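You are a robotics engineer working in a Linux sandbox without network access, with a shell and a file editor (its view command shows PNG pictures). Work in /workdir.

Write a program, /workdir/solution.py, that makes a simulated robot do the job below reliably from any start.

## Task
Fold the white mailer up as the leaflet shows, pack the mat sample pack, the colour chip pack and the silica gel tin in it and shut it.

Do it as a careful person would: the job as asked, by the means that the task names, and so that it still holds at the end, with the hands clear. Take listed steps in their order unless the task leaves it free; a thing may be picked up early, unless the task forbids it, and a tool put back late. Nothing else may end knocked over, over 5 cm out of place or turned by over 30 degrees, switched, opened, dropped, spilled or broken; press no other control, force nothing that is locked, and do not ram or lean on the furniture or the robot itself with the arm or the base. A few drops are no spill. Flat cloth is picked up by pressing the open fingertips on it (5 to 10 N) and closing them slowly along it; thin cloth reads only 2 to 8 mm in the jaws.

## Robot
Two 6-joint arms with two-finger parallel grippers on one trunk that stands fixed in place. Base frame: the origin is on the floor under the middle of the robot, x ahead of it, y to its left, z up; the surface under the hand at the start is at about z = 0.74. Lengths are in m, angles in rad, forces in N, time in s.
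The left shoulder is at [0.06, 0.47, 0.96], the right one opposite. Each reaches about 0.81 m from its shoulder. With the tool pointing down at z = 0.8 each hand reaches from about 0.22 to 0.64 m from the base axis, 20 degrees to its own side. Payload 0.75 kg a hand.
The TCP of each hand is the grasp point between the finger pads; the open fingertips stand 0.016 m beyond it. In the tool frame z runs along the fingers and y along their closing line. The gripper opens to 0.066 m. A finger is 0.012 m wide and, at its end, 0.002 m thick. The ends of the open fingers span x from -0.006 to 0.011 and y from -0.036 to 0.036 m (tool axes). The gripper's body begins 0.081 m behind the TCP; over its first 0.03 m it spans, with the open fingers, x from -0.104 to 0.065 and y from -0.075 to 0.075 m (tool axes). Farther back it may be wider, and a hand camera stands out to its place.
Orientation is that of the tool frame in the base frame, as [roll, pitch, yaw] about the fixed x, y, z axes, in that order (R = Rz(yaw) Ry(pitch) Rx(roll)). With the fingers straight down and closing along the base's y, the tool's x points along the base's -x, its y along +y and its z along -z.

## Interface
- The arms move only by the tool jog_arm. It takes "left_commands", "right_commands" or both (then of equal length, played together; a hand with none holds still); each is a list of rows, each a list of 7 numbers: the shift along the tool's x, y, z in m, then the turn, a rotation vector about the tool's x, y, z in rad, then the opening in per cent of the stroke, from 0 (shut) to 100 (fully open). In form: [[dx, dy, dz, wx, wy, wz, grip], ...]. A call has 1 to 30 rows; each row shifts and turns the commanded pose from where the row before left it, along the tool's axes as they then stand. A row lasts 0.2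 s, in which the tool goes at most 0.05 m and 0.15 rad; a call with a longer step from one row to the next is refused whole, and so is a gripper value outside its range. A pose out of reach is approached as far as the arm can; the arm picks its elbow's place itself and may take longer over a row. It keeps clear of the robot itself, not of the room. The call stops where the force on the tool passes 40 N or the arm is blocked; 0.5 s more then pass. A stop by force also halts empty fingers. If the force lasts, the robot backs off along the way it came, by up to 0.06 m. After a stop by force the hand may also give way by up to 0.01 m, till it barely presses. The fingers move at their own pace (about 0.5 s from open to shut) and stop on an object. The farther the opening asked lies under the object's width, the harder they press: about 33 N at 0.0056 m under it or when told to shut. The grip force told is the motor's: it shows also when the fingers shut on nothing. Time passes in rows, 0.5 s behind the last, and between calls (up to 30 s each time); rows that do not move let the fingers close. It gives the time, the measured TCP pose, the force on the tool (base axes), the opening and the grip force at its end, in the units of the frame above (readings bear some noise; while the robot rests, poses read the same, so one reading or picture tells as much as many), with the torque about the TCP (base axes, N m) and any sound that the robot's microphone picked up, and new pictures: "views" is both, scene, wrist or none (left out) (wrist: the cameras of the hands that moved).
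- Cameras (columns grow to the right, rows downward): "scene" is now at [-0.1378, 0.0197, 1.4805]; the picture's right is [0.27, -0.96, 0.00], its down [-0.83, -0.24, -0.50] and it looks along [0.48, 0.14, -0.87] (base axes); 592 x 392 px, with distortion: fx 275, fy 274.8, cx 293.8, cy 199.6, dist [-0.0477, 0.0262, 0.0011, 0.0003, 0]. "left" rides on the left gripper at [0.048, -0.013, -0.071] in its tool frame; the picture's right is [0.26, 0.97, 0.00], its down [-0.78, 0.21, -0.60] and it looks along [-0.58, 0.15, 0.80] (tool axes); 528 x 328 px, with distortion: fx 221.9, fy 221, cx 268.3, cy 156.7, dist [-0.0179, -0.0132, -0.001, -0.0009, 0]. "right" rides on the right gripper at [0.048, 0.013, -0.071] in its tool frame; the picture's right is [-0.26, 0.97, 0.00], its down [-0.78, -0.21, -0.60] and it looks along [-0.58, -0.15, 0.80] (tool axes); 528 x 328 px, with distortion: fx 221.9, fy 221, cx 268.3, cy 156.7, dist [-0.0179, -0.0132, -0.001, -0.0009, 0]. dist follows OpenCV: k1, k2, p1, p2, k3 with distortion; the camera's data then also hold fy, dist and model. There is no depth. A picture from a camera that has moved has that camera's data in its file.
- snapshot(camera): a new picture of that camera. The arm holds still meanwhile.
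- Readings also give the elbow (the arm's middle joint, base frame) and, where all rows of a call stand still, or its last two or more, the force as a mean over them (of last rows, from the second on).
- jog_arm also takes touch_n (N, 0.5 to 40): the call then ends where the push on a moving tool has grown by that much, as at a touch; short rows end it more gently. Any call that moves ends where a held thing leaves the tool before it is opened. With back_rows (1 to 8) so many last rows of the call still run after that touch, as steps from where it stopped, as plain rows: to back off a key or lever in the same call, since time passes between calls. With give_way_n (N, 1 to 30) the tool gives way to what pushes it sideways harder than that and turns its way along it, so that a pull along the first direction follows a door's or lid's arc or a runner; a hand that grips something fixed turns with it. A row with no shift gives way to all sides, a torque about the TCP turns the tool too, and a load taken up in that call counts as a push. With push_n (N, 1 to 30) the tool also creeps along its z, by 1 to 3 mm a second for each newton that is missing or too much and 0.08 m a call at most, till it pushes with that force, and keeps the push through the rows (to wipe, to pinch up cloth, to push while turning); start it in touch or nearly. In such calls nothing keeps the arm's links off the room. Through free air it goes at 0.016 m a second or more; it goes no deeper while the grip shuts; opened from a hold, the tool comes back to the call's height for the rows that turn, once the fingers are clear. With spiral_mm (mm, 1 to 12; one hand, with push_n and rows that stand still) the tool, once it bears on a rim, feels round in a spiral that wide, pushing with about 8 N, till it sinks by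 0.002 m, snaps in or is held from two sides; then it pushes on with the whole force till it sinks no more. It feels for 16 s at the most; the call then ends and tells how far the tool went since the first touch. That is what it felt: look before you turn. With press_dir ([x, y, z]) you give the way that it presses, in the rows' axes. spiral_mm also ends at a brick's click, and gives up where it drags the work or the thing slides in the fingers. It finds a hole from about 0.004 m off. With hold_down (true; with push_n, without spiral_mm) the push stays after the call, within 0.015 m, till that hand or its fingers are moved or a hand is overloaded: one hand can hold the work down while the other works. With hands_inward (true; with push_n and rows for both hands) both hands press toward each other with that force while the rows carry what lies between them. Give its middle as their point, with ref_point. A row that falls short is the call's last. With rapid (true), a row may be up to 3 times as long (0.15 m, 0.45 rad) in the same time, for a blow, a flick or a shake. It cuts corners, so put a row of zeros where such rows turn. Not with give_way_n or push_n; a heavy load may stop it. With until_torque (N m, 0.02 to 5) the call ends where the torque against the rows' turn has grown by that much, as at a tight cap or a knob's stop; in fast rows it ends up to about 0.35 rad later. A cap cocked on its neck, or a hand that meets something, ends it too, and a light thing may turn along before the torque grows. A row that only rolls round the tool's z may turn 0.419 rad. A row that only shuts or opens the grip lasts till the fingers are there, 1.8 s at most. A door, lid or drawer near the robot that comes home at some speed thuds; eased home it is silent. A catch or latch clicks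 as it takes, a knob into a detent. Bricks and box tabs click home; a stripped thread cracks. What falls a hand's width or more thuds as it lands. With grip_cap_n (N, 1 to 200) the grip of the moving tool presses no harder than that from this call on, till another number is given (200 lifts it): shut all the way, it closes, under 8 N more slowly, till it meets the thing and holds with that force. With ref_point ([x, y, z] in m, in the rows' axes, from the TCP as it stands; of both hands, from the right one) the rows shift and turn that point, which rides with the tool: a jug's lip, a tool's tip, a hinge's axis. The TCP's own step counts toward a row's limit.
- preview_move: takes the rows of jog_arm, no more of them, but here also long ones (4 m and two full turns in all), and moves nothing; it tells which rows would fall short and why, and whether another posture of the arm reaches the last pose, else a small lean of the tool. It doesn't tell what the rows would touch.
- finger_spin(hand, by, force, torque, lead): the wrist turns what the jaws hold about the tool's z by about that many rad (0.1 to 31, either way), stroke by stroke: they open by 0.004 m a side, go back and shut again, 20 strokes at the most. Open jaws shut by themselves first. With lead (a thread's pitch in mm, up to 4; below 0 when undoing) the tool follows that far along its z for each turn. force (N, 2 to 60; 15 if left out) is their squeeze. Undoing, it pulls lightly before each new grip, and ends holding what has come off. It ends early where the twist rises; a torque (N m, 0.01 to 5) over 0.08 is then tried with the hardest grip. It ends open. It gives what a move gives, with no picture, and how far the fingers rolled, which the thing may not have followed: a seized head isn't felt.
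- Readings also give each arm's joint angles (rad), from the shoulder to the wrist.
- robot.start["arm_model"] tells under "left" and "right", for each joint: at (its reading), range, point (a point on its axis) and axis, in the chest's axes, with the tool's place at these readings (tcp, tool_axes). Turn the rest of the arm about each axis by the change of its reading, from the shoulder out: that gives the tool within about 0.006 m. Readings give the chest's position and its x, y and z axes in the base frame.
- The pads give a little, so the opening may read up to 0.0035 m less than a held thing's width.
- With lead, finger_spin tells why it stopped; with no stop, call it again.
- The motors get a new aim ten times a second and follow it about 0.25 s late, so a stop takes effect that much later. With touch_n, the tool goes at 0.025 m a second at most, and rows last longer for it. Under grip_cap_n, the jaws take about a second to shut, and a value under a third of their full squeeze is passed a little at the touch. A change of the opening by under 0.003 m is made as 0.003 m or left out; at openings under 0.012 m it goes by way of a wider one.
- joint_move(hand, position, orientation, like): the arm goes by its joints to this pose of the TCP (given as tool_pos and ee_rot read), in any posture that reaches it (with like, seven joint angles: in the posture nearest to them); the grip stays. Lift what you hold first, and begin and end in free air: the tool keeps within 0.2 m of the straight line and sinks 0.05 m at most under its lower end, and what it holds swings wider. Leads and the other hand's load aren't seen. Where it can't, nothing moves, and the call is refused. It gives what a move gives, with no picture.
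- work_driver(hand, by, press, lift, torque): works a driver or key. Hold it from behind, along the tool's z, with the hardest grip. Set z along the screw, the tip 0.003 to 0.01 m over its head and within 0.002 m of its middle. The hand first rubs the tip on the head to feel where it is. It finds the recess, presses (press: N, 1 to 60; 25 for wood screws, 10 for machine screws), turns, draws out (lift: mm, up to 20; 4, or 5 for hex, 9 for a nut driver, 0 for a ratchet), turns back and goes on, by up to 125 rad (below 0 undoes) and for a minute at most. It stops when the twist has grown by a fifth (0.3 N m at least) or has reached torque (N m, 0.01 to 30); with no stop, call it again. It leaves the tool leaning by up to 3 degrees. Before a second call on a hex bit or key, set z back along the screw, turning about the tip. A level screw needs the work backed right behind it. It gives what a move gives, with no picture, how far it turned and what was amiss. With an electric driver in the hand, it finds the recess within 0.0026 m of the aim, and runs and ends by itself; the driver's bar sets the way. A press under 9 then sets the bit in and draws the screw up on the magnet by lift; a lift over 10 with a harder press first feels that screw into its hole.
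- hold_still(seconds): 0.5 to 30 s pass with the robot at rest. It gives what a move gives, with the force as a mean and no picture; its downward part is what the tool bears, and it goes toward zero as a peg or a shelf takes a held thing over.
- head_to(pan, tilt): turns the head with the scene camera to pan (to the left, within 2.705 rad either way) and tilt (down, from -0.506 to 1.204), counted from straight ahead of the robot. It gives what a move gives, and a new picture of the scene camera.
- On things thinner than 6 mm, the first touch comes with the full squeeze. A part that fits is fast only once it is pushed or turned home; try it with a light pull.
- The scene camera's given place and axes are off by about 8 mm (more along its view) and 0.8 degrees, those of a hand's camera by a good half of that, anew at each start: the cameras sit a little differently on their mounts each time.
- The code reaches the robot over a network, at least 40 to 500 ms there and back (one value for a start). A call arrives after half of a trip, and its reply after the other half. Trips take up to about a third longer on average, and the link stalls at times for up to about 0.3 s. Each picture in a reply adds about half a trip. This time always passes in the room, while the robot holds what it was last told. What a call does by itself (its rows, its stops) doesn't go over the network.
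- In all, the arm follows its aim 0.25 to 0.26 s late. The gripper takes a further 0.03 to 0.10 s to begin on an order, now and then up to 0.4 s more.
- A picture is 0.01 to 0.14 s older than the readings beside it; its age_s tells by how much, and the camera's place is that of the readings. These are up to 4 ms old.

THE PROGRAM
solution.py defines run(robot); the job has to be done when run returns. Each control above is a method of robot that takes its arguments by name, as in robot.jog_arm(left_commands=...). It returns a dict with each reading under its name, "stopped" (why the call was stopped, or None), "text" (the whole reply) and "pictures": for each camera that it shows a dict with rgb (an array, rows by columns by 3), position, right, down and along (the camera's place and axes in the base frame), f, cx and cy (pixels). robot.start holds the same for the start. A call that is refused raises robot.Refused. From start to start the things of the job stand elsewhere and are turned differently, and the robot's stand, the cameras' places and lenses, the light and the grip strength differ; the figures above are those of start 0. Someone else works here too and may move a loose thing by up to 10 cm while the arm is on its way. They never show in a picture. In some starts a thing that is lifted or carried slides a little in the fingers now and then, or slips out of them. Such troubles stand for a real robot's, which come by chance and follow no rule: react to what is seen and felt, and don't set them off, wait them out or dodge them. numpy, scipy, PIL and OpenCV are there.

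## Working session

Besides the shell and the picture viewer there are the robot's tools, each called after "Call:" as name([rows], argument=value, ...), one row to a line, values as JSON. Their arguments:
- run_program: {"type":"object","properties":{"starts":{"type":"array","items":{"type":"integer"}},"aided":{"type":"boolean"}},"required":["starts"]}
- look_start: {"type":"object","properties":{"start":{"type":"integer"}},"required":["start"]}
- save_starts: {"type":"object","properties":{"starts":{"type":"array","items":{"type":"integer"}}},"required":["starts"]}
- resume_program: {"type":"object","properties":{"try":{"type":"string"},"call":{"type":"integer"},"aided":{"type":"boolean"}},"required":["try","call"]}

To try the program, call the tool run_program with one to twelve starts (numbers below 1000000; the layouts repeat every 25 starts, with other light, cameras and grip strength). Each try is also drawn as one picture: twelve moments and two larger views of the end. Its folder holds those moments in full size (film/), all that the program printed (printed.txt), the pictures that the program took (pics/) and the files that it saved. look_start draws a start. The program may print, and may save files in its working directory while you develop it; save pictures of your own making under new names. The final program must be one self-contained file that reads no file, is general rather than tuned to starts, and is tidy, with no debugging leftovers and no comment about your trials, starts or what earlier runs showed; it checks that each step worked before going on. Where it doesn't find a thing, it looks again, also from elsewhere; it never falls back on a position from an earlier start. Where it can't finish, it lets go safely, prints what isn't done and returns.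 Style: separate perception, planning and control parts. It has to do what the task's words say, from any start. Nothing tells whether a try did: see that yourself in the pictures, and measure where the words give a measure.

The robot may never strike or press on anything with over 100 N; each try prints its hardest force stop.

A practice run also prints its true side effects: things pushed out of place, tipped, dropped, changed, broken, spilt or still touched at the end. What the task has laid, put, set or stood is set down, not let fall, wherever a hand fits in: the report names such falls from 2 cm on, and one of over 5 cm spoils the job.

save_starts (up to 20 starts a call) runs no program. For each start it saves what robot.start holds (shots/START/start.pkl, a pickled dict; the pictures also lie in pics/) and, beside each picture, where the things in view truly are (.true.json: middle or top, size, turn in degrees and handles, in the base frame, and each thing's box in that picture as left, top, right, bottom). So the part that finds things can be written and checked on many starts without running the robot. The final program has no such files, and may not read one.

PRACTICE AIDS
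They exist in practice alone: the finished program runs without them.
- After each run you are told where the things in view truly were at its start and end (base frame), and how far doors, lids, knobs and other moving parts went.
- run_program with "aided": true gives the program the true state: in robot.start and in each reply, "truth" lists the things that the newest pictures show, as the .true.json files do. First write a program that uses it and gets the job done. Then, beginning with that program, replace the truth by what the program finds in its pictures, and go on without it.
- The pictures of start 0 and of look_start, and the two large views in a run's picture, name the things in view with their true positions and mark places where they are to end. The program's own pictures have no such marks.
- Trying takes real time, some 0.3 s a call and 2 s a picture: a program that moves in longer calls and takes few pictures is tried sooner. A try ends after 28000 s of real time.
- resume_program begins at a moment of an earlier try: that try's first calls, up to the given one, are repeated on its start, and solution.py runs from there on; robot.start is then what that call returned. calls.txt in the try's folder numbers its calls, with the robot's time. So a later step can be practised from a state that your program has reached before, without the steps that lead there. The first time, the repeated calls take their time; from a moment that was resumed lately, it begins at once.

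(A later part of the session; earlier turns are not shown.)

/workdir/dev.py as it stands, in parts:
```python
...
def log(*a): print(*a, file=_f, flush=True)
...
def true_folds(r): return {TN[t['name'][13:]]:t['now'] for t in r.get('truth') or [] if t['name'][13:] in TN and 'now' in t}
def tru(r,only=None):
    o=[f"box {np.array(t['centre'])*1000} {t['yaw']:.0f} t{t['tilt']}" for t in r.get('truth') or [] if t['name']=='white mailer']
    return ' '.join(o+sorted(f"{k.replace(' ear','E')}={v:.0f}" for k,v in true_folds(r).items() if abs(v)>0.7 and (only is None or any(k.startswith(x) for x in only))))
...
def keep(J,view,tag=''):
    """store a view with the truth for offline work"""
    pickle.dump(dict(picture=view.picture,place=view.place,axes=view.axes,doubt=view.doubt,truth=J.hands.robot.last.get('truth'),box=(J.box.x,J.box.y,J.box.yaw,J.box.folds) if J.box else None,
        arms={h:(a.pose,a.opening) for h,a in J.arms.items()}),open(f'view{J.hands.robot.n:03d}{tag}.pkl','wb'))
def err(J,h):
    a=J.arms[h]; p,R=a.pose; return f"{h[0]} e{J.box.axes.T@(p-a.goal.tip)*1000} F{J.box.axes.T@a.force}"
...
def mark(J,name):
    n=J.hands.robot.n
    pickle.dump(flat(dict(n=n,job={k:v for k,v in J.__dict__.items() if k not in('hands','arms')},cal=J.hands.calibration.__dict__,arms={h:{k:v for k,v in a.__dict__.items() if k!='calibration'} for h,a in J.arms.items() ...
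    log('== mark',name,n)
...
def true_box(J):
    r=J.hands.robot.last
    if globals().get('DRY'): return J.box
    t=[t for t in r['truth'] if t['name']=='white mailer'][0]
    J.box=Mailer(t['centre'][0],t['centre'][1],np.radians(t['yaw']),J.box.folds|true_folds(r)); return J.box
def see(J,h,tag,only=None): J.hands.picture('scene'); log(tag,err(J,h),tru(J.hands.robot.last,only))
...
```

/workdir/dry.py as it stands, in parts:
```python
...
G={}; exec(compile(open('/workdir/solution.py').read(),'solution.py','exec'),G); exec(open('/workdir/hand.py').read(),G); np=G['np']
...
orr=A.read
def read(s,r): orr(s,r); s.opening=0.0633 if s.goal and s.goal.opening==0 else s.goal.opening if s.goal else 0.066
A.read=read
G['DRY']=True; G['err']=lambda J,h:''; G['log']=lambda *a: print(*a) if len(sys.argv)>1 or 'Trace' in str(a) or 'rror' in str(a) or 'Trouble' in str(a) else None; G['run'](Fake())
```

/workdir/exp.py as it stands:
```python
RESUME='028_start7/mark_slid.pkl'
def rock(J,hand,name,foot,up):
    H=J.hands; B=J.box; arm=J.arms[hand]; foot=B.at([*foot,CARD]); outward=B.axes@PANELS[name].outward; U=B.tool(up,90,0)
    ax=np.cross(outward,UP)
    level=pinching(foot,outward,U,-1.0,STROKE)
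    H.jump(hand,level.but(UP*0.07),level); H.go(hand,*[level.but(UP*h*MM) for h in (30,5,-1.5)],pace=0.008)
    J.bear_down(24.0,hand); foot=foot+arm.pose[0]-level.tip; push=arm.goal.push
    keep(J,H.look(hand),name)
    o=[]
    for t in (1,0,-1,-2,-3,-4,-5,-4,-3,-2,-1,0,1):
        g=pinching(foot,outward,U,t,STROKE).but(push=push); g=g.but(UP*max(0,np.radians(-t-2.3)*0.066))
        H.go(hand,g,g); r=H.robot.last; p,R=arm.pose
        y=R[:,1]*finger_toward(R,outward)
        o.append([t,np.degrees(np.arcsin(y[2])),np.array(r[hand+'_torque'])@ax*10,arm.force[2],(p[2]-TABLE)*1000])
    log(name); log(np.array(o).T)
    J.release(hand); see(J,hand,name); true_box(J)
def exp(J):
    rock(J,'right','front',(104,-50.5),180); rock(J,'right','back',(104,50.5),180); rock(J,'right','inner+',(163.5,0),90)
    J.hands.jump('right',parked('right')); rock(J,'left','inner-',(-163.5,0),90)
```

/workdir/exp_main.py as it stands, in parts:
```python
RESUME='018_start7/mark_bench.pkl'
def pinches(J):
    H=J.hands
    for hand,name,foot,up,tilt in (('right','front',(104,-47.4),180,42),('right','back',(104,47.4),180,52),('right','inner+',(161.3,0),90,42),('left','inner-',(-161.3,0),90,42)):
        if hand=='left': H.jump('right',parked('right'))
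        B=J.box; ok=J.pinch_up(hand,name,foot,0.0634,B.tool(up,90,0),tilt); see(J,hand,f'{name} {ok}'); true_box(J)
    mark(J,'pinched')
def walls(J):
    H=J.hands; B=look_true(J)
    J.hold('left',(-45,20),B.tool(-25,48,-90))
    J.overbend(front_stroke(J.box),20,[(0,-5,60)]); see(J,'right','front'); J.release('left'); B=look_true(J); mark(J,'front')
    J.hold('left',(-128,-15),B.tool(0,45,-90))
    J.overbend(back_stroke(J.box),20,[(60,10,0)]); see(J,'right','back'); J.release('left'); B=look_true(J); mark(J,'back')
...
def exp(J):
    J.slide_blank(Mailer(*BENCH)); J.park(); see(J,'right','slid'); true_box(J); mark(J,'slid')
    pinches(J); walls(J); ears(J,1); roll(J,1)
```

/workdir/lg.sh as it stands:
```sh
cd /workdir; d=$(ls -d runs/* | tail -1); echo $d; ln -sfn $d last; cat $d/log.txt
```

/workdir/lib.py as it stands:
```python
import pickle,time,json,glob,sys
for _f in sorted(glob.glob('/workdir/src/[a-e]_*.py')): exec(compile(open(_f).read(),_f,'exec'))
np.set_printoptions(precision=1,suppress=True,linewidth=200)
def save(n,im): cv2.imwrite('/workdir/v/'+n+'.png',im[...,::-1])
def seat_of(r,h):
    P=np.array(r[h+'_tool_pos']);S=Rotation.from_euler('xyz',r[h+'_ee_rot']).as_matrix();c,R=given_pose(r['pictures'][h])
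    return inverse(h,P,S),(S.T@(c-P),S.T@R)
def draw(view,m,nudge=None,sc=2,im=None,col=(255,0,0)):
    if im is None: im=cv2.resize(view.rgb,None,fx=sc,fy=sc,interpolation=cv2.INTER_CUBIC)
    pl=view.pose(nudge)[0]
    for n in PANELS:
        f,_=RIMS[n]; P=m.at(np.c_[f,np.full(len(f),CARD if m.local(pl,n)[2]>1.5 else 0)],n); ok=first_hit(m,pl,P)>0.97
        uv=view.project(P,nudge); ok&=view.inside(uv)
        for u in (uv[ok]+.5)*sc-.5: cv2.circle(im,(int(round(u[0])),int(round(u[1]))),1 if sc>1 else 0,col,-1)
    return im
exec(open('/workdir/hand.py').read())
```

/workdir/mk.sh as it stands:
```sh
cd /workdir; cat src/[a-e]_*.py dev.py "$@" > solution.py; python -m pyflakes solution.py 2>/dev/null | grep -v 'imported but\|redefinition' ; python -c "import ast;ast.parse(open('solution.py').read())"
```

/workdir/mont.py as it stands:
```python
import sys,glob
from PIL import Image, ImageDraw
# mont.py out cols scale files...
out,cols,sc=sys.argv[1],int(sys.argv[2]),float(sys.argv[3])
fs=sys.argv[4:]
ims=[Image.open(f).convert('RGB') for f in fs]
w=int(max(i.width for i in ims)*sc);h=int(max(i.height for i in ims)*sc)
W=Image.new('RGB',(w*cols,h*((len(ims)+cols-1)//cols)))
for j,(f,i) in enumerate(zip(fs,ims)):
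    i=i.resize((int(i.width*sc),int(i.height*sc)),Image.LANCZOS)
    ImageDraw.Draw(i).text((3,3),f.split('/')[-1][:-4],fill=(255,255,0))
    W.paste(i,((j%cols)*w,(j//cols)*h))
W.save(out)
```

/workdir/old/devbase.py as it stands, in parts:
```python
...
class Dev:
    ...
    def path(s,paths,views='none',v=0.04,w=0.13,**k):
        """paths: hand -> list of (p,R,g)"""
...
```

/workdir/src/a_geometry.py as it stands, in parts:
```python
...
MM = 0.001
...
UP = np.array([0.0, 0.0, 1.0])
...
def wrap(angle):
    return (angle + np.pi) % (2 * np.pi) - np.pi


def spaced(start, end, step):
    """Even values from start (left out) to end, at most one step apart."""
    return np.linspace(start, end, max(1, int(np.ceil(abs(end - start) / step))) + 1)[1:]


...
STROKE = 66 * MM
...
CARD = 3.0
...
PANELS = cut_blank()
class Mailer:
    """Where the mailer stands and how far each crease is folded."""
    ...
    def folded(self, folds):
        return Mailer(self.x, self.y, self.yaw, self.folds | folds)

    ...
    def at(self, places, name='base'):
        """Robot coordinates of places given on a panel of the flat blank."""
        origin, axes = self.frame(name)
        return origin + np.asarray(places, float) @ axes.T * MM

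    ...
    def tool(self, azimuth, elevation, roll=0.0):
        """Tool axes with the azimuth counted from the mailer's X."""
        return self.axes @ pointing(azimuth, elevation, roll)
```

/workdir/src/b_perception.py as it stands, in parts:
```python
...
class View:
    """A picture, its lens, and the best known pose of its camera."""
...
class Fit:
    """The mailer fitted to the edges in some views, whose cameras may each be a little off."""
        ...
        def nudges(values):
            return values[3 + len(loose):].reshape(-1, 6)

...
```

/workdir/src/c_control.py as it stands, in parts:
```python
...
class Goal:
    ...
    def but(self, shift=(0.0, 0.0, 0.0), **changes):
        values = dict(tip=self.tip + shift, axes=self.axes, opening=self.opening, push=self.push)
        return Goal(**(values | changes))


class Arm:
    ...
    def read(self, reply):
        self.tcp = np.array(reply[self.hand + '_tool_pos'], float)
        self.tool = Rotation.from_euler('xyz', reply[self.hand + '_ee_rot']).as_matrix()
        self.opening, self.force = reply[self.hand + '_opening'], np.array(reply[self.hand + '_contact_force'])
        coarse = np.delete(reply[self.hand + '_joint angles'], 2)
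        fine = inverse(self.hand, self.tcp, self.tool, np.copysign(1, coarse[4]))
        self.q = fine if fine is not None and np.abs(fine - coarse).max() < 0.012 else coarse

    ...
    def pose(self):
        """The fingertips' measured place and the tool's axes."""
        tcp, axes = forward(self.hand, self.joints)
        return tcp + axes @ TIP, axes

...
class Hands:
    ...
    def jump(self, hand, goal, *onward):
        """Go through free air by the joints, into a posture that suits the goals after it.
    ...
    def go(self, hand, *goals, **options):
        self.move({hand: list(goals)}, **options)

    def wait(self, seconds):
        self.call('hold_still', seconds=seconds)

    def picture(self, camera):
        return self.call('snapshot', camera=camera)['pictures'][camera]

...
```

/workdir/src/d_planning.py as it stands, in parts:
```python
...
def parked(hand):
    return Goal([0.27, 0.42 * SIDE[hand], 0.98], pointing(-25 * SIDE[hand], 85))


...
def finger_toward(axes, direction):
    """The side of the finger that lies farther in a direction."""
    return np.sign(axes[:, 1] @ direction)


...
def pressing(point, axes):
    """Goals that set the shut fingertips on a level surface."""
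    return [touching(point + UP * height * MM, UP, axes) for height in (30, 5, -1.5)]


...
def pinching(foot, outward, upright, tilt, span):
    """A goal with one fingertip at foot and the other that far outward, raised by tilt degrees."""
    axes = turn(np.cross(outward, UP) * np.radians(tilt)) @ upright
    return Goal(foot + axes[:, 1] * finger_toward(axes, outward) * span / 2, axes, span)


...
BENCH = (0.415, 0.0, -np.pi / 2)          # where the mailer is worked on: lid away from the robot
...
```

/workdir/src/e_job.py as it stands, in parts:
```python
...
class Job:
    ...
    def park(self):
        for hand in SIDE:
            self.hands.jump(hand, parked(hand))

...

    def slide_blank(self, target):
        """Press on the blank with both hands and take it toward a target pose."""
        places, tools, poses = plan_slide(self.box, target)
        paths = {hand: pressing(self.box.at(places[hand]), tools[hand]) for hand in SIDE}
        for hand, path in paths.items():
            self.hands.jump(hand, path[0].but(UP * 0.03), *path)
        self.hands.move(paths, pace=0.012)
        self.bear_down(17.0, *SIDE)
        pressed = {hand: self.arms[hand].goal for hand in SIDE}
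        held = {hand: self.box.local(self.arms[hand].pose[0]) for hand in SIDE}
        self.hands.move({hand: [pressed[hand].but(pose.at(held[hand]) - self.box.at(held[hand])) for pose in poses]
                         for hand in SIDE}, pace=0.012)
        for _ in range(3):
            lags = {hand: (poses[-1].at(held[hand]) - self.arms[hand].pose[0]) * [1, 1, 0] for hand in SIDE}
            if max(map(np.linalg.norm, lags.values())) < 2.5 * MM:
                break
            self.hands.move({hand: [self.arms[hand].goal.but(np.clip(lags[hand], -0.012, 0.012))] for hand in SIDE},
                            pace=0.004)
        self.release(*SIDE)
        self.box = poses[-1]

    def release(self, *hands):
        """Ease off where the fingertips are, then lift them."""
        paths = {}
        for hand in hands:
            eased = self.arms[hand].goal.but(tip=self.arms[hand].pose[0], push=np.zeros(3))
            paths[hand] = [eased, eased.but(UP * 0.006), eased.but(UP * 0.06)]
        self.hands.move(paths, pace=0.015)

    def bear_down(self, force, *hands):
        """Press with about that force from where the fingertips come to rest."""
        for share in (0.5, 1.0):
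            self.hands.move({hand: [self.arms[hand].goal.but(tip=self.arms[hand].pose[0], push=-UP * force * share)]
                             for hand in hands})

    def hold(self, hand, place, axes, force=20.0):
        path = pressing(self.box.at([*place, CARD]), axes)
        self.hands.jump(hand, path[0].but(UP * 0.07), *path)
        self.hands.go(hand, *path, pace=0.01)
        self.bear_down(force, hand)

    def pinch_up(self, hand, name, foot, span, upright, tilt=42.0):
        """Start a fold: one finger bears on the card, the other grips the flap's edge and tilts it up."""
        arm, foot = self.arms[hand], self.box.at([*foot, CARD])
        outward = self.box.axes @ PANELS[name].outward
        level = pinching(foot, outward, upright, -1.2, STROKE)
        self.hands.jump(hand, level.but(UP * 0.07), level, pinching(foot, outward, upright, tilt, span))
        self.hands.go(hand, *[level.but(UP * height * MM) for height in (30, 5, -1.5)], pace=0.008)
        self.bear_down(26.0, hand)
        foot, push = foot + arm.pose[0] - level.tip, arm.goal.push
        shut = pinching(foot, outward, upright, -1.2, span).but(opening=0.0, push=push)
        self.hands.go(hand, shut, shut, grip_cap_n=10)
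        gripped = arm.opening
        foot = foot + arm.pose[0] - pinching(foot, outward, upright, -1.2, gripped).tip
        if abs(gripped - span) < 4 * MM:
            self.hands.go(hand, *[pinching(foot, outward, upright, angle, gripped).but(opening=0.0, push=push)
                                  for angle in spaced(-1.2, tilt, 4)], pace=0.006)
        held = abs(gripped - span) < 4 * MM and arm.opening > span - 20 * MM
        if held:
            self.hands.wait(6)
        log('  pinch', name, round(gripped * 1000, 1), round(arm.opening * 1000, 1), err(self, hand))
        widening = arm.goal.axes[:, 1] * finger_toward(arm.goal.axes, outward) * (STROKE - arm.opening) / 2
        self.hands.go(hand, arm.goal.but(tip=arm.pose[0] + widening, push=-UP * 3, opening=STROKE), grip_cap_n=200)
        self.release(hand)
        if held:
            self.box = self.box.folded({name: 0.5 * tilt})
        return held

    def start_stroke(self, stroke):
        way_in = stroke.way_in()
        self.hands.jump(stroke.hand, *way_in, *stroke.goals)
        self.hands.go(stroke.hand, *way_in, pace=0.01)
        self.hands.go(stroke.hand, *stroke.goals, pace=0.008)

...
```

```bash
cd /workdir && sh lg.sh | cut -c1-240; ls last/pics | head -20
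```

```text
runs/029_start7
front
[[ 1.   0.  -1.  -2.  -3.  -4.  -5.  -4.  -3.  -2.  -1.   0.   1. ]
 [ 0.7 -0.2 -1.  -1.8 -2.6 -3.9 -4.6 -3.7 -2.9 -1.9 -1.1  0.1  0.7]
 [-6.7 -3.7 -4.2  6.   6.3  6.   6.2  6.   5.8  6.1 -6.8 -6.6 -6.6]
 [16.4 13.1 13.7 14.8 15.4 14.6 14.4 21.1 20.2 20.1 17.8 18.8 18.2]
 [ 1.5  1.   0.3  0.2  0.6  1.2  1.6  1.1  0.7  0.3  0.3  1.1  1.4]]
front r e[ 0.1  0.4 -0.7] F[ 0.4 -0.7 -3. ] box [416.   2. 742.] -91 t0
back
[[ 1.   0.  -1.  -2.  -3.  -4.  -5.  -4.  -3.  -2.  -1.   0.   1. ]
 [ 1.  -0.2 -1.2 -1.8 -2.4 -3.4 -4.5 -3.9 -2.8 -2.1 -1.1 -0.2  0.7]
 [-6.  -5.4  5.3  6.5  6.6  6.8  6.9  3.8  3.7  3.5  0.8 -5.5 -5.5]
 [14.7 18.6 18.4 18.1 18.9 17.3 17.7 14.  14.9 13.3 13.4 13.  14. ]
 [ 2.6  2.   1.6  1.8  2.2  3.   3.9  3.6  2.5  2.1  1.6  2.1  2.7]]
back r e[ 0.1 -0.6 -1.9] F[-0.6 -0.7 -2.5] box [417.   3. 742.] -91 t0
inner+
[[ 1.   0.  -1.  -2.  -3.  -4.  -5.  -4.  -3.  -2.  -1.   0.   1. ]
 [ 0.9  0.2 -1.3 -2.2 -2.9 -3.8 -4.6 -3.8 -3.1 -2.  -1.3 -0.1  0.6]
 [-6.3 -3.7 -3.9 -3.9 -3.9  1.7  5.3  1.7 -6.2 -6.9 -6.3 -6.6 -6.1]
 [16.1 14.  13.4 13.6 12.4 11.9 12.4 16.6 17.2 19.6 19.3 17.7 17.2]
 [ 3.5  3.1  2.4  1.9  1.4  1.1  2.   1.2  1.4  1.8  2.1  2.8  3.1]]
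inner+ r e[ 0.1 -0.7 -0.7] F[-0.2 -0.1 -2.2] box [417.   3. 742.] -91 t0 top+=1
inner-
[[ 1.   0.  -1.  -2.  -3.  -4.  -5.  -4.  -3.  -2.  -1.   0.   1. ]
 [ 0.9 -0.  -1.1 -2.  -2.8 -4.  -4.6 -3.7 -2.8 -2.3 -1.2 -0.1  0.8]
 [-6.6 -3.7 -3.9 -3.9  5.8  5.6  5.8  4.8  5.1 -3.5 -6.  -6.5 -6.3]
 [16.2 11.7 12.8 13.  13.2 13.2 14.3 17.2 17.6 17.  16.2 16.5 16.9]
 [ 3.9  3.2  2.7  2.1  2.2  2.8  3.2  2.7  2.2  1.9  2.4  3.1  3.8]]
inner- l e[-0.1  0.2 -2. ] F[-1.1  0.2 -2.9] box [417.   3. 742.] -91 t0
calls 154 time 61
098_scene.json
098_scene.png
104_right.json
104_right.png
121_scene.json
121_scene.png
126_right.json
126_right.png
143_scene.json
143_scene.png
148_right.json
148_right.png
165_scene.json
165_scene.png
171_left.json
171_left.png
188_scene.json
188_scene.png
```

```bash
cd /workdir && python - <<'EOF'
p='src/c_control.py'; s=open(p).read()
s=s.replace("""        coarse = np.delete(""","""        self.torque = np.array(reply[self.hand + '_torque'])
        coarse = np.delete(""")
open(p,'w').write(s)
p='src/e_job.py'; s=open(p).read()
a=s.index('    def pinch_up'); b=s.index('    def start_stroke')
s=s[:a]+'''    def pinch_up(self, hand, name, foot, span, upright, tilt=40.0, squeeze=6):
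        """Start a fold: one finger bears on the card, the other grips the flap's edge and tilts it up."""
        arm, foot = self.arms[hand], self.box.at([*foot, CARD])
        outward = self.box.axes @ PANELS[name].outward
        landing = pinching(foot + UP * 2.7 * MM, outward, upright, -5.0, STROKE)
        self.hands.jump(hand, landing.but(UP * 0.07), landing, pinching(foot, outward, upright, tilt, span))
        self.hands.go(hand, *[landing.but(UP * height * MM) for height in (30, 5, -1.5)], pace=0.008)
        self.bear_down(27.0, hand)
        pressed = arm.goal
        for slant in np.arange(-4.4, 1.5, 0.6):
            rocked = pressed.but(-UP * np.radians(slant + 5) * STROKE / 2,
                                 axes=pinching(foot, outward, upright, slant, STROKE).axes)
            self.hands.go(hand, rocked)
            if arm.torque @ np.cross(outward, UP) < -0.25:
                break
        foot = foot + arm.pose[0] - pinching(foot, outward, upright, slant, STROKE).tip
        shut = pinching(foot, outward, upright, slant, span).but(opening=0.0, push=pressed.push)
        self.hands.go(hand, shut, shut, grip_cap_n=squeeze)
        gripped = arm.opening
        e0 = err(self, hand)
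        foot = foot + arm.pose[0] - pinching(foot, outward, upright, slant, gripped).tip
        if abs(gripped - span) < 4 * MM:
            self.hands.go(hand, *[pinching(foot, outward, upright, angle, gripped).but(opening=0.0, push=pressed.push)
                                  for angle in spaced(slant, tilt, 4)], pace=0.006)
        held = abs(gripped - span) < 4 * MM and arm.opening > span - 20 * MM
        if held:
            self.hands.wait(6)
        log('  pinch', name, round(slant, 1), round(gripped * 1000, 1), e0, round(arm.opening * 1000, 1), err(self, hand))
        widening = arm.goal.axes[:, 1] * finger_toward(arm.goal.axes, outward) * (STROKE - arm.opening) / 2
        self.hands.go(hand, arm.goal.but(tip=arm.pose[0] + widening, push=-UP * 3, opening=STROKE), grip_cap_n=200)
        self.release(hand)
        if held:
            self.box = self.box.folded({name: 0.5 * tilt})
        return held

'''+s[b:]
open(p,'w').write(s)
p='exp_main.py'; s=open(p).read()
s=s.replace("RESUME='018_start7/mark_bench.pkl'","RESUME='028_start7/mark_slid.pkl'")
s=s.replace("    J.slide_blank(Mailer(*BENCH)); J.park(); see(J,'right','slid'); true_box(J); mark(J,'slid')\n","")
a=s.index('    for hand,name'); b=s.index("    mark(J,'pinched')")
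s=s[:a]+'''    for hand,name,foot,span,up,sq in (('right','front',(104,-49.6),0.061,180,7),('right','back',(104,49.6),0.061,180,7),('right','inner+',(163.5,0),0.0612,90,5),('left','inner-',(-163.5,0),0.0612,90,5)):
        if hand=='left': H.jump('right',parked('right'))
        B=J.box; ok=J.pinch_up(hand,name,foot,span,B.tool(up,90,0),42 if name!='back' else 50,sq); see(J,hand,f'{name} {ok}'); true_box(J)
        assert ok
'''+s[b:]
open('exp.py','w').write(s)
EOF
rm exp_main.py; sh mk.sh exp.py
```

```text
(no output)
```

Call:
resume_program(try="028_start7", call=73, aided=true)

```text
start 7: the program ran to its end; ended at 156 s after 19 calls; force stops 0; side effects: none; picture: runs/030_start7/film.png
truly, at the start (base frame, m): white mailer middle [0.354, 0.041, 0.741], turned -92.0 degrees; mat sample pack middle [0.621, -0.254, 0.748], turned 118.0 degrees; white mailer inside top [0.358, 0.041, 0.743], turned -92.0 degrees; colour chip pack middle [0.417, 0.331, 0.748], turned -97.0 degrees; silica gel tin middle [0.554, 0.305, 0.748], turned -56.0 degrees; white mailer left inner wall middle [0.36, 0.237, 0.741], turned to 0.0 degrees (shut 90.0, open 0.0); white mailer right front ear middle [0.269, -0.075, 0.741], turned to -0.0 degrees (shut 90.0, open 0.0); white mailer right outer wall middle [0.351, -0.088, 0.741], turned to -0.0 degrees (shut 90.0, open 0.0); white mailer left wall top middle [0.359, 0.204, 0.741], turned to 0.0 degrees (shut 90.0, open 0.0); white mailer right wall top middle [0.35, -0.122, 0.741], turned to 0.0 degrees (shut 90.0, open 0.0); white mailer right inner wall middle [0.349, -0.155, 0.741], turned to 0.0 degrees (shut 90.0, open 0.0); white mailer front wall middle [0.272, 0.043, 0.741], turned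 to -0.0 degrees (shut 90.0, open 0.0); white mailer left back ear middle [0.439, 0.156, 0.741], turned to 0.0 degrees (shut 90.0, open 0.0); white mailer left outer wall middle [0.358, 0.17, 0.741], turned to -0.0 degrees (shut 90.0, open 0.0); white mailer left lid wing middle [0.522, 0.145, 0.741], turned to 0.0 degrees (shut 90.0, open 0.0); white mailer right back ear middle [0.433, -0.079, 0.741], turned to 0.0 degrees (shut 90.0, open 0.0)
truly, at the end (base frame, m): white mailer middle [0.398, -0.006, 0.742], turned -90.0 degrees; mat sample pack middle [0.621, -0.254, 0.748], turned 118.0 degrees; white mailer inside top [0.402, -0.006, 0.743], turned -90.0 degrees; colour chip pack middle [0.417, 0.331, 0.748], turned -97.0 degrees; silica gel tin middle [0.554, 0.305, 0.748], turned -56.0 degrees; white mailer right front ear middle [0.316, -0.123, 0.742], turned to 0.1 degrees (shut 90.0, open 0.0); white mailer right outer wall middle [0.397, -0.135, 0.742], turned to 0.0 degrees (shut 90.0, open 0.0); white mailer right wall top middle [0.397, -0.168, 0.742], turned to 0.0 degrees (shut 90.0, open 0.0); white mailer front wall middle [0.315, -0.005, 0.742], turned to 0.1 degrees (shut 90.0, open 0.0); white mailer right inner wall middle [0.397, -0.202, 0.742], turned to -0.0 degrees (shut 90.0, open 0.0); white mailer right back ear middle [0.479, -0.124, 0.742], turned to 0.1 degrees (shut 90.0, open 0.0); white mailer back wall middle [0.481, -0.006, 0.742], turned to -0.1 degrees (shut 90.0, open 0.0); white mailer left front ear middle [0.317, 0.113, 0.742], turned to 0.0 degrees (shut 90.0, open 0.0); white mailer right lid wing middle [0.562, -0.115, 0.742], turned to 0.1 degrees (shut 90.0, open 0.0); white mailer left outer wall middle [0.398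, 0.123, 0.742], turned to 0.0 degrees (shut 90.0, open 0.0); white mailer lid middle [0.562, -0.006, 0.742], turned to 0.1 degrees (shut 90.0, open 0.0)
truly, parts that move: white mailer left inner wall turns from 90 (shut) to 0 (open) degrees: 0 at the start, 0 to 0.1 on the way, 0.1 at the end; white mailer right front ear turns from 90 (shut) to 0 (open) degrees: -0 at the start, -0 to 0.3 on the way, 0.1 at the end; white mailer right outer wall turns from 90 (shut) to 0 (open) degrees: -0 at the start, -0 to -0 on the way, 0 at the end; white mailer left wall top turns from 90 (shut) to 0 (open) degrees: 0 at the start, 0 to 0.2 on the way, 0.2 at the end; white mailer right wall top turns from 90 (shut) to 0 (open) degrees: 0 at the start, 0 to 0 on the way, 0 at the end; white mailer right inner wall turns from 90 (shut) to 0 (open) degrees: 0 at the start, 0 to 0 on the way, -0 at the end; white mailer front wall turns from 90 (shut) to 0 (open) degrees: -0 at the start, -0.8 to 0.1 on the way, 0.1 at the end; white mailer left back ear turns from 90 (shut) to 0 (open) degrees: 0 at the start, 0 to 0 on the way, 0 at the end
```

```bash
cd /workdir && sh lg.sh | cut -c1-240
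```

```text
runs/030_start7
  pinch front 1.0 59.7 r e[-0.1 -0.2  0.2] F[ 3.9 -2.7 19.8] 0.0 r e[  8.8  -3.2 -16.7] F[ 5.3 -5.6  1.9]
front False r e[-1.  -1.3  0.6] F[-0.6 -1.  -2.5] box [398.  -6. 742.] -90 t0
Traceback (most recent call last):
  File "solution.py", line 1159, in run
    try: exp(J)
         ~~~^^^
  File "solution.py", line 1194, in exp
    pinches(J); walls(J); ears(J,1); roll(J,1)
    ~~~~~~~^^^
  File "solution.py", line 1176, in pinches
    assert ok
           ^^
AssertionError

calls 92 time 18
```

```bash
cd /workdir && python mont.py v/a.png 2 1.0 runs/029_start7/pics/{104_right,126_right,148_right,171_left}.png; tail -22 runs/030_start7/calls.txt | cut -c1-150
```

```text
71 126.4 s joint_move
72 128.5 s joint_move
73 128.6 s snapshot
74 130.8 s joint_move
75 133.7 s jog_arm
76 135.1 s jog_arm
77 136.6 s jog_arm
78 137.5 s jog_arm
79 138.4 s jog_arm
80 139.3 s jog_arm
81 140.2 s jog_arm
82 141.0 s jog_arm
83 141.9 s jog_arm
84 142.8 s jog_arm
85 143.7 s jog_arm
86 144.5 s jog_arm
87 145.5 s jog_arm
88 146.6 s jog_arm
89 151.7 s jog_arm
90 153.6 s jog_arm
91 155.5 s jog_arm
92 155.6 s snapshot
```

View /workdir/v/a.png

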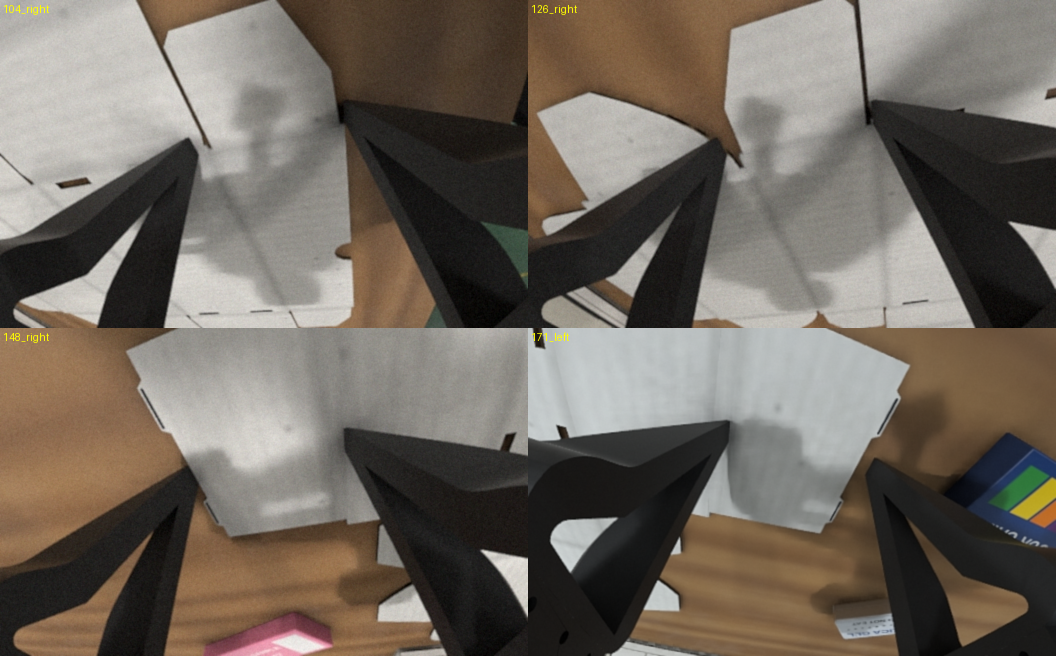

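```bash
cd /workdir && python - <<'EOF'
p='src/e_job.py'; s=open(p).read()
s=s.replace('''        arm, foot = self.arms[hand], self.box.at([*foot, CARD])
        outward = self.box.axes @ PANELS[name].outward
        landing = pinching(foot + UP * 2.7 * MM, outward, upright, -5.0, STROKE)
        self.hands.jump(hand, landing.but(UP * 0.07), landing, pinching(foot, outward, upright, tilt, span))
''','''        arm, place, azimuth = self.arms[hand], foot, upright
        for look in (True, False):
            foot, upright = self.box.at([*place, CARD]), self.box.tool(azimuth, 90)
            outward = self.box.axes @ PANELS[name].outward
            landing = pinching(foot + UP * 2.7 * MM, outward, upright, -5.0, STROKE)
            if look:
                self.hands.jump(hand, landing.but(UP * 0.06), landing, pinching(foot, outward, upright, tilt, span))
                self.sight(hand)
''')
s=s.replace("self.hands.go(hand, shut, shut, grip_cap_n=squeeze)","self.hands.go(hand, shut.but(opening=span), shut, shut, grip_cap_n=squeeze)")
s=s.replace('''    def slide_blank(''','''    def sight(self, hand):
        """Correct the mailer's pose by a look from where a hand is."""
        view = self.hands.look(hand)
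        keep(self, view)
        loose = [name for name, fold in self.box.folds.items() if fold > 5]
        fit = Fit([view], self.box, loose, doubt=(8 * MM, 0.05), widths=(20, 12, 8, 5, 3, 2.5), fold_doubt=4.0)
        self.box = fit.mailer
        sighted(self, fit)

    def slide_blank(''')
s=s.replace('''        path = pressing(self.box.at([*place, CARD]), axes)
        self.hands.jump(hand, path[0].but(UP * 0.07), *path)
''','''        path = pressing(self.box.at([*place, CARD]), axes)
        self.hands.jump(hand, path[0].but(UP * 0.07), *path)
''')
open(p,'w').write(s)
p='dev.py'; s=open(p).read()
s=s.replace("""    J.box=Mailer(t['centre'][0],t['centre'][1],np.radians(t['yaw']),J.box.folds|true_folds(r)); return J.box""","""    J.box=J.box.folded(true_folds(r)); return J.box
def sighted(J,fit):
    r=J.hands.robot.last; t=[t for t in r.get('truth') or [] if t['name']=='white mailer']
    if t:
        t=t[0]; F=true_folds(r); b=fit.mailer
        log(f"   sight {fit.agreeing}/{fit.expected} d({(b.x-t['centre'][0])*1000:.1f},{(b.y-t['centre'][1])*1000:.1f},{np.degrees(wrap(b.yaw-np.radians(t['yaw']))):.1f})",*[f"{k.replace(' ear','E')}:{b.folds[k]:.0f}/{v:.0f}" for k,v in F.items() if abs(b.folds[k]-v)>3])""")
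open(p,'w').write(s)
p='dry.py'; s=open(p).read()
s=s.replace("G['DRY']=True;","G['DRY']=True; G['Job'].sight=lambda s,h:None;")
s=s.replace("def read(s,r): orr(s,r); s.opening=0.0633","def read(s,r): orr(s,r); s.torque=np.zeros(3); s.opening=0.061")
open(p,'w').write(s)
p='exp.py'; s=open(p).read()
s=s.replace("B.tool(up,90,0),42","up,42")
s=s.replace("""    J.hold('left',(-45,20),B.tool(-25,48,-90))
""","""    J.sight('left'); J.hold('left',(-45,20),B.tool(-25,48,-90))
""")
open(p,'w').write(s)
p='src/e_job.py'; s=open(p).read()
open(p,'w').write(s)
EOF
sh mk.sh exp.py; python dry.py | head -5
```

```text
 call 89 pinch_up:1095 n22 room 0.09 
 call 91 pinch_up:1102 n6 room 0.09 r/tip/base:-4@2 r/tip/outer+:-4@4
 call 92 release:1055 n6 room 0.10 r/tip/base:-4@0 r/tip/outer+:-4@0
 call 95 pinch_up:1079 n9 room 0.04 
 call 96 bear_down:1060 n4 room 0.04 
```

Call:
resume_program(try="028_start7", call=73, aided=true)

```text
start 7: the program ran to its end; ended at 159 s after 17 calls; force stops 0; side effects: none; picture: runs/031_start7/film.png
truly, at the start (base frame, m): white mailer middle [0.354, 0.041, 0.741], turned -92.0 degrees; mat sample pack middle [0.621, -0.254, 0.748], turned 118.0 degrees; white mailer inside top [0.358, 0.041, 0.743], turned -92.0 degrees; colour chip pack middle [0.417, 0.331, 0.748], turned -97.0 degrees; silica gel tin middle [0.554, 0.305, 0.748], turned -56.0 degrees; white mailer left inner wall middle [0.36, 0.237, 0.741], turned to 0.0 degrees (shut 90.0, open 0.0); white mailer right front ear middle [0.269, -0.075, 0.741], turned to -0.0 degrees (shut 90.0, open 0.0); white mailer right outer wall middle [0.351, -0.088, 0.741], turned to -0.0 degrees (shut 90.0, open 0.0); white mailer left wall top middle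 [0.359, 0.204, 0.741], turned to 0.0 degrees (shut 90.0, open 0.0); white mailer right wall top middle [0.35, -0.122, 0.741], turned to 0.0 degrees (shut 90.0, open 0.0); white mailer right inner wall middle [0.349, -0.155, 0.741], turned to 0.0 degrees (shut 90.0, open 0.0); white mailer front wall middle [0.272, 0.043, 0.741], turned to -0.0 degrees (shut 90.0, open 0.0); white mailer left back ear middle [0.439, 0.156, 0.741], turned to 0.0 degrees (shut 90.0, open 0.0); white mailer left outer wall middle [0.358, 0.17, 0.741], turned to -0.0 degrees (shut 90.0, open 0.0); white mailer left lid wing middle [0.522, 0.145, 0.741], turned to 0.0 degrees (shut 90.0, open 0.0); white mailer right back ear middle [0.433, -0.079, 0.741], turned to 0.0 degrees (shut 90.0, open 0.0)
truly, at the end (base frame, m): white mailer middle [0.405, -0.006, 0.742], turned -92.0 degrees; mat sample pack middle [0.621, -0.254, 0.748], turned 118.0 degrees; white mailer inside top [0.409, -0.007, 0.743], turned -92.0 degrees; colour chip pack middle [0.417, 0.331, 0.748], turned -97.0 degrees; silica gel tin middle [0.554, 0.305, 0.748], turned -56.0 degrees; white mailer right front ear middle [0.319, -0.121, 0.742], turned to -0.0 degrees (shut 90.0, open 0.0); white mailer right outer wall middle [0.4, -0.135, 0.742], turned to 0.1 degrees (shut 90.0, open 0.0); white mailer right wall top middle [0.398, -0.169, 0.742], turned to 0.0 degrees (shut 90.0, open 0.0); white mailer front wall middle [0.322, -0.003, 0.742], turned to 0.0 degrees (shut 90.0, open 0.0); white mailer right inner wall middle [0.397, -0.202, 0.742], turned to -0.0 degrees (shut 90.0, open 0.0); white mailer right back ear middle [0.482, -0.127, 0.742], turned to 0.1 degrees (shut 90.0, open 0.0); white mailer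 back wall middle [0.488, -0.01, 0.742], turned to -0.0 degrees (shut 90.0, open 0.0); white mailer left front ear middle [0.327, 0.114, 0.742], turned to 0.0 degrees (shut 90.0, open 0.0); white mailer right lid wing middle [0.565, -0.122, 0.742], turned to 0.1 degrees (shut 90.0, open 0.0); white mailer left outer wall middle [0.409, 0.122, 0.742], turned to 0.0 degrees (shut 90.0, open 0.0); white mailer lid middle [0.569, -0.013, 0.742], turned to -0.0 degrees (shut 90.0, open 0.0)
truly, parts that move: white mailer left inner wall turns from 90 (shut) to 0 (open) degrees: 0 at the start, 0 to 0.1 on the way, 0.1 at the end; white mailer right front ear turns from 90 (shut) to 0 (open) degrees: -0 at the start, -0 to 0.1 on the way, -0 at the end; white mailer right outer wall turns from 90 (shut) to 0 (open) degrees: -0 at the start, -0 to 0.1 on the way, 0.1 at the end; white mailer left wall top turns from 90 (shut) to 0 (open) degrees: 0 at the start, 0 to 0.2 on the way, 0.2 at the end; white mailer right wall top turns from 90 (shut) to 0 (open) degrees: 0 at the start, 0 to 0 on the way, 0 at the end; white mailer right inner wall turns from 90 (shut) to 0 (open) degrees: 0 at the start, 0 to 0 on the way, -0 at the end; white mailer front wall turns from 90 (shut) to 0 (open) degrees: -0 at the start, -0 to 0.1 on the way, 0 at the end; white mailer left back ear turns from 90 (shut) to 0 (open) degrees: 0 at the start, 0 to 0 on the way, 0 at the end
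```

```bash
cd /workdir && sh lg.sh | cut -c1-240
```

```text
runs/031_start7
   sight 72/276 d(-3.2,-2.3,-0.5)
  pinch front -0.8 59.5 r e[0.  0.8 0.4] F[ 2.9 -1.4 21.8] 0.0 r e[  9.3  -2.7 -15.7] F[ 4.5 -4.8  1.9]
front False r e[-0.1 -0.7 -1.3] F[-0.4  0.9 -2.6] box [405.  -6. 742.] -92 t0
Traceback (most recent call last):
  File "solution.py", line 1172, in run
    try: exp(J)
         ~~~^^^
  File "solution.py", line 1212, in exp
    pinches(J); walls(J); ears(J,1); roll(J,1)
    ~~~~~~~^^^
  File "solution.py", line 1194, in pinches
    assert ok
           ^^
AssertionError

calls 90 time 19
```

```bash
cd /workdir && tail -9 runs/031_start7/calls.txt && cp exp.py exp_main.py && cat > exp.py <<'EOF'
RESUME='028_start7/mark_slid.pkl'
def st(J,hand,tag,ax):
    a=J.arms[hand]; J.hands.picture(hand); r=J.hands.robot.last
    log(tag,'o%.1f'%(a.opening*1000),'T%.2f'%(a.torque@ax),err(J,hand),tru(r))
def pin(self,hand,name,place,span,azimuth,squeeze,tilt=40):
    arm=self.arms[hand]
    for look in (True, False):
        foot, upright = self.box.at([*place, CARD]), self.box.tool(azimuth, 90)
        outward = self.box.axes @ PANELS[name].outward
        landing = pinching(foot + UP * 2.7 * MM, outward, upright, -5.0, STROKE)
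        if look:
            self.hands.jump(hand, landing.but(UP * 0.06), landing, pinching(foot, outward, upright, tilt, span)); self.sight(hand)
    ax=np.cross(outward,UP)
    self.hands.go(hand, *[landing.but(UP * height * MM) for height in (30, 5, -1.5)], pace=0.008)
    self.bear_down(27.0, hand); pressed = arm.goal
    for slant in np.arange(-4.4, 1.5, 0.6):
        self.hands.go(hand, pressed.but(-UP * np.radians(slant + 5) * STROKE / 2, axes=pinching(foot, outward, upright, slant, STROKE).axes))
        if arm.torque @ ax < -0.25: break
    st(self,hand,f'{name} slant {slant:.1f}',ax)
    foot = foot + arm.pose[0] - pinching(foot, outward, upright, slant, STROKE).tip
    shut = pinching(foot, outward, upright, slant, span).but(opening=0.0, push=pressed.push)
    self.hands.go(hand, shut.but(opening=span), shut, shut, grip_cap_n=squeeze); g=self.hands.robot.last[hand+'_grasp_force']; st(self,hand,f'shut g{g}',ax)
    self.hands.wait(1.5); g=self.hands.robot.last[hand+'_grasp_force']; st(self,hand,f'wait g{g}',ax); gripped=arm.opening
    foot = foot + arm.pose[0] - pinching(foot, outward, upright, slant, gripped).tip
    for a in (2,5,9,14,20,27,34,40):
        if arm.opening<0.045: break
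        self.hands.go(hand,pinching(foot, outward, upright, a, gripped).but(opening=0.0, push=pressed.push),pace=0.006); st(self,hand,f'  {a}',ax)
    widening = arm.goal.axes[:, 1] * finger_toward(arm.goal.axes, outward) * (STROKE - arm.opening) / 2
    self.hands.go(hand, arm.goal.but(tip=arm.pose[0] + widening, push=-UP * 3, opening=STROKE), grip_cap_n=200)
    self.release(hand)
def exp(J):
    pin(J,'right','front',(104,-49.6),0.061,180,7)
    pin(J,'right','inner+',(163.5,0),0.0612,90,6)
EOF
sh mk.sh exp.py
```

```text
82 140.6 s jog_arm
83 141.6 s jog_arm
84 142.4 s jog_arm
85 143.3 s jog_arm
86 149.4 s jog_arm
87 154.5 s jog_arm
88 156.4 s jog_arm
89 158.3 s jog_arm
90 158.5 s snapshot
```

Call:
resume_program(try="028_start7", call=73, aided=true)

```text
start 7: the program ran to its end; ended at 193 s after 58 calls; force stops 0; side effects: none; picture: runs/032_start7/film.png
truly, at the start (base frame, m): white mailer middle [0.354, 0.041, 0.741], turned -92.0 degrees; mat sample pack middle [0.621, -0.254, 0.748], turned 118.0 degrees; white mailer inside top [0.358, 0.041, 0.743], turned -92.0 degrees; colour chip pack middle [0.417, 0.331, 0.748], turned -97.0 degrees; silica gel tin middle [0.554, 0.305, 0.748], turned -56.0 degrees; white mailer left inner wall middle [0.36, 0.237, 0.741], turned to 0.0 degrees (shut 90.0, open 0.0); white mailer right front ear middle [0.269, -0.075, 0.741], turned to -0.0 degrees (shut 90.0, open 0.0); white mailer right outer wall middle [0.351, -0.088, 0.741], turned to -0.0 degrees (shut 90.0, open 0.0); white mailer left wall top middle [0.359, 0.204, 0.741], turned to 0.0 degrees (shut 90.0, open 0.0); white mailer right wall top middle [0.35, -0.122, 0.741], turned to 0.0 degrees (shut 90.0,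 open 0.0); white mailer right inner wall middle [0.349, -0.155, 0.741], turned to 0.0 degrees (shut 90.0, open 0.0); white mailer front wall middle [0.272, 0.043, 0.741], turned to -0.0 degrees (shut 90.0, open 0.0); white mailer left back ear middle [0.439, 0.156, 0.741], turned to 0.0 degrees (shut 90.0, open 0.0); white mailer left outer wall middle [0.358, 0.17, 0.741], turned to -0.0 degrees (shut 90.0, open 0.0); white mailer left lid wing middle [0.522, 0.145, 0.741], turned to 0.0 degrees (shut 90.0, open 0.0); white mailer right back ear middle [0.433, -0.079, 0.741], turned to 0.0 degrees (shut 90.0, open 0.0)
truly, at the end (base frame, m): white mailer middle [0.413, 0.0, 0.742], turned -92.0 degrees; mat sample pack middle [0.621, -0.254, 0.748], turned 118.0 degrees; white mailer inside top [0.417, 0.0, 0.743], turned -92.0 degrees; colour chip pack middle [0.417, 0.331, 0.748], turned -97.0 degrees; silica gel tin middle [0.554, 0.305, 0.748], turned -56.0 degrees; white mailer right inner wall middle [0.406, -0.195, 0.749], turned to 13.5 degrees (shut 90.0, open 0.0); white mailer right wall top middle [0.408, -0.162, 0.742], turned to 0.9 degrees (shut 90.0, open 0.0); white mailer right outer wall middle [0.409, -0.128, 0.742], turned to -0.0 degrees (shut 90.0, open 0.0); white mailer right back ear middle [0.491, -0.12, 0.742], turned to 0.2 degrees (shut 90.0, open 0.0); white mailer right front ear middle [0.327, -0.115, 0.742], turned to 0.3 degrees (shut 90.0, open 0.0); white mailer right lid wing middle [0.574, -0.114, 0.742], turned to 0.2 degrees (shut 90.0, open 0.0); white mailer back wall middle [0.496, -0.002, 0.742], turned to -0.0 degrees (shut 90.0, open 0.0); white mailer front wall middle [0.33, 0.003, 0.742], turned to 0.1 degrees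 (shut 90.0, open 0.0); white mailer lid middle [0.577, -0.005, 0.742], turned to -0.0 degrees (shut 90.0, open 0.0); white mailer tuck flap middle [0.655, -0.008, 0.742], turned to 0.0 degrees (shut 90.0, open 0.0); white mailer left back ear middle [0.498, 0.116, 0.742], turned to 0.1 degrees (shut 90.0, open 0.0)
truly, parts that move: white mailer left inner wall turns from 90 (shut) to 0 (open) degrees: 0 at the start, 0 to 0.1 on the way, 0.1 at the end; white mailer right front ear turns from 90 (shut) to 0 (open) degrees: -0 at the start, -0 to 0.3 on the way, 0.3 at the end; white mailer right outer wall turns from 90 (shut) to 0 (open) degrees: -0 at the start, -0.2 to 0.1 on the way, -0 at the end; white mailer left wall top turns from 90 (shut) to 0 (open) degrees: 0 at the start, 0 to 0.2 on the way, 0.2 at the end; white mailer right wall top turns from 90 (shut) to 0 (open) degrees: 0 at the start, 0 to 12.2 on the way, 0.9 at the end; white mailer right inner wall turns from 90 (shut) to 0 (open) degrees: 0 at the start, 0 to 36.8 on the way, 13.5 at the end; white mailer front wall turns from 90 (shut) to 0 (open) degrees: -0 at the start, -0 to 5.4 on the way, 0.1 at the end; white mailer left back ear turns from 90 (shut) to 0 (open) degrees: 0 at the start, 0 to 0.1 on the way, 0.1 at the end
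```

```bash
cd /workdir && sh lg.sh | cut -c1-240; ls last/pics/*.png | tr '\n' ' '
```

```text
runs/032_start7
   sight 73/278 d(-3.2,-2.2,-0.5)
front slant -0.8 o65.8 T-0.76 r e[-0.3  0.2  0.4] F[ 2.7 -2.1 20.5] box [416.   2. 742.] -91 t0
shut g8.0 o59.5 T-0.69 r e[0.1 0.8 0.8] F[ 2.4 -2.5 21.1] box [416.   3. 742.] -91 t0
wait g8.2 o59.5 T-0.70 r e[0.1 0.8 0.8] F[ 2.  -2.  20.9] box [416.   3. 742.] -91 t0
  2 o59.5 T-0.72 r e[-0.3  0.  -0.3] F[ 2.4 -2.7 18.9] box [416.   3. 742.] -91 t0 front=3
  5 o59.5 T-0.72 r e[-0.7 -0.1 -0.2] F[ 1.9 -2.8 18.3] box [416.   3. 742.] -91 t0 front=5
  9 o56.8 T-0.59 r e[-0.9  1.1  0.2] F[ 0.8 -1.3 16.3] box [415.   2. 742.] -91 t0
  14 o36.7 T-0.42 r e[ 1.3  4.7 -1.8] F[-1.   1.  14.2] box [411.   0. 742.] -91 t0
   sight 76/136 d(-0.9,-1.6,-0.3)
inner+ slant -3.2 o66.0 T-0.72 r e[ 0.1 -0.1 -0. ] F[ 3.6 -3.7 19.2] box [413.   1. 741.] -92 t0
shut g6.1 o64.0 T-0.70 r e[ 1.7 -0.1 -0. ] F[ 4.1 -3.9 20.6] box [413.   1. 742.] -92 t0
wait g6.5 o64.0 T-0.65 r e[ 1.7 -0.1 -0. ] F[ 4.8 -3.8 20.9] box [413.   1. 742.] -92 t0
  2 o63.8 T-0.67 r e[-0.4 -0.7 -0.4] F[ 2.5 -3.4 18.6] box [413.   1. 742.] -92 t0 inner+=4 top+=2
  5 o63.8 T-0.62 r e[-0.5 -1.3 -0.6] F[ 2.4 -2.1 17.5] box [413.   1. 742.] -92 t0 inner+=6 top+=4
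  9 o63.5 T-0.67 r e[-0.6 -1.9 -1.2] F[ 1.2 -3.  17.8] box [413.   1. 742.] -92 t0 inner+=8 top+=6
  14 o63.5 T-0.58 r e[-0.8 -2.5 -1.6] F[ 1.5 -3.6 16.9] box [413.   1. 742.] -92 t0 inner+=10 top+=9
  20 o63.3 T-0.57 r e[-0.6 -3.  -2. ] F[ 2.  -4.5 16.5] box [413.   1. 742.] -92 t0 inner+=13 top+=12
  27 o62.0 T-0.44 r e[-0.4 -3.  -2.9] F[ 2.9 -2.8 15.7] box [413.   1. 742.] -92 t0 inner+=21 top+=12
  34 o61.5 T-0.39 r e[-0.3 -2.9 -3.4] F[ 2.5 -2.1 14.6] box [413.   1. 742.] -92 t0 inner+=29 top+=11
  40 o60.7 T-0.33 r e[ 0.  -2.7 -4.1] F[ 3.2 -2.2 13.5] box [413.   1. 742.] -92 t0 inner+=37 top+=10
calls 131 time 53
last/pics/099_scene.png last/pics/101_right.png last/pics/113_right.png last/pics/116_right.png last/pics/118_right.png last/pics/120_right.png last/pics/122_right.png last/pics/124_right.png last/pics/127_right.png last/pics/131_right.png last/pics/139_right.png last/pics/141_right.png last/pics/144_right.png last/pics/146_right.png last/pics/148_right.png last/pics/150_right.png last/pics/152_right.png last/pics/154_right.png last/pics/156_right.png last/pics/159_right.png last/pics/161_right.png 
```

```bash
cd /workdir && cat >> lib.py <<'EOF'
def load_view(f):
    d=pickle.load(open(f,'rb')); v=View(d['picture'],d['place'],d['axes'],d['doubt']); b=d['box']; return v,Mailer(*b),d
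EOF
cat > t.py <<'EOF'
exec(open('lib.py').read())
ims=[]
for f in sorted(glob.glob('last/view*.pkl')):
    v,B,d=load_view(f); fit=Fit([v],B,doubt=(8*MM,0.05),widths=(20,12,8,5,3,2.5)); print(f,fit.nudges*1000)
    ims.append(draw(v,fit.mailer,fit.nudges[0]))
save('a',np.vstack(ims))
EOF
python t.py
```

```text
last/view075.pkl [[  0.1   0.    3.5  -2.5 -11.4   0. ]]
last/view102.pkl [[ 0.   0.   0.3 -3.1  2.8  0. ]]
```

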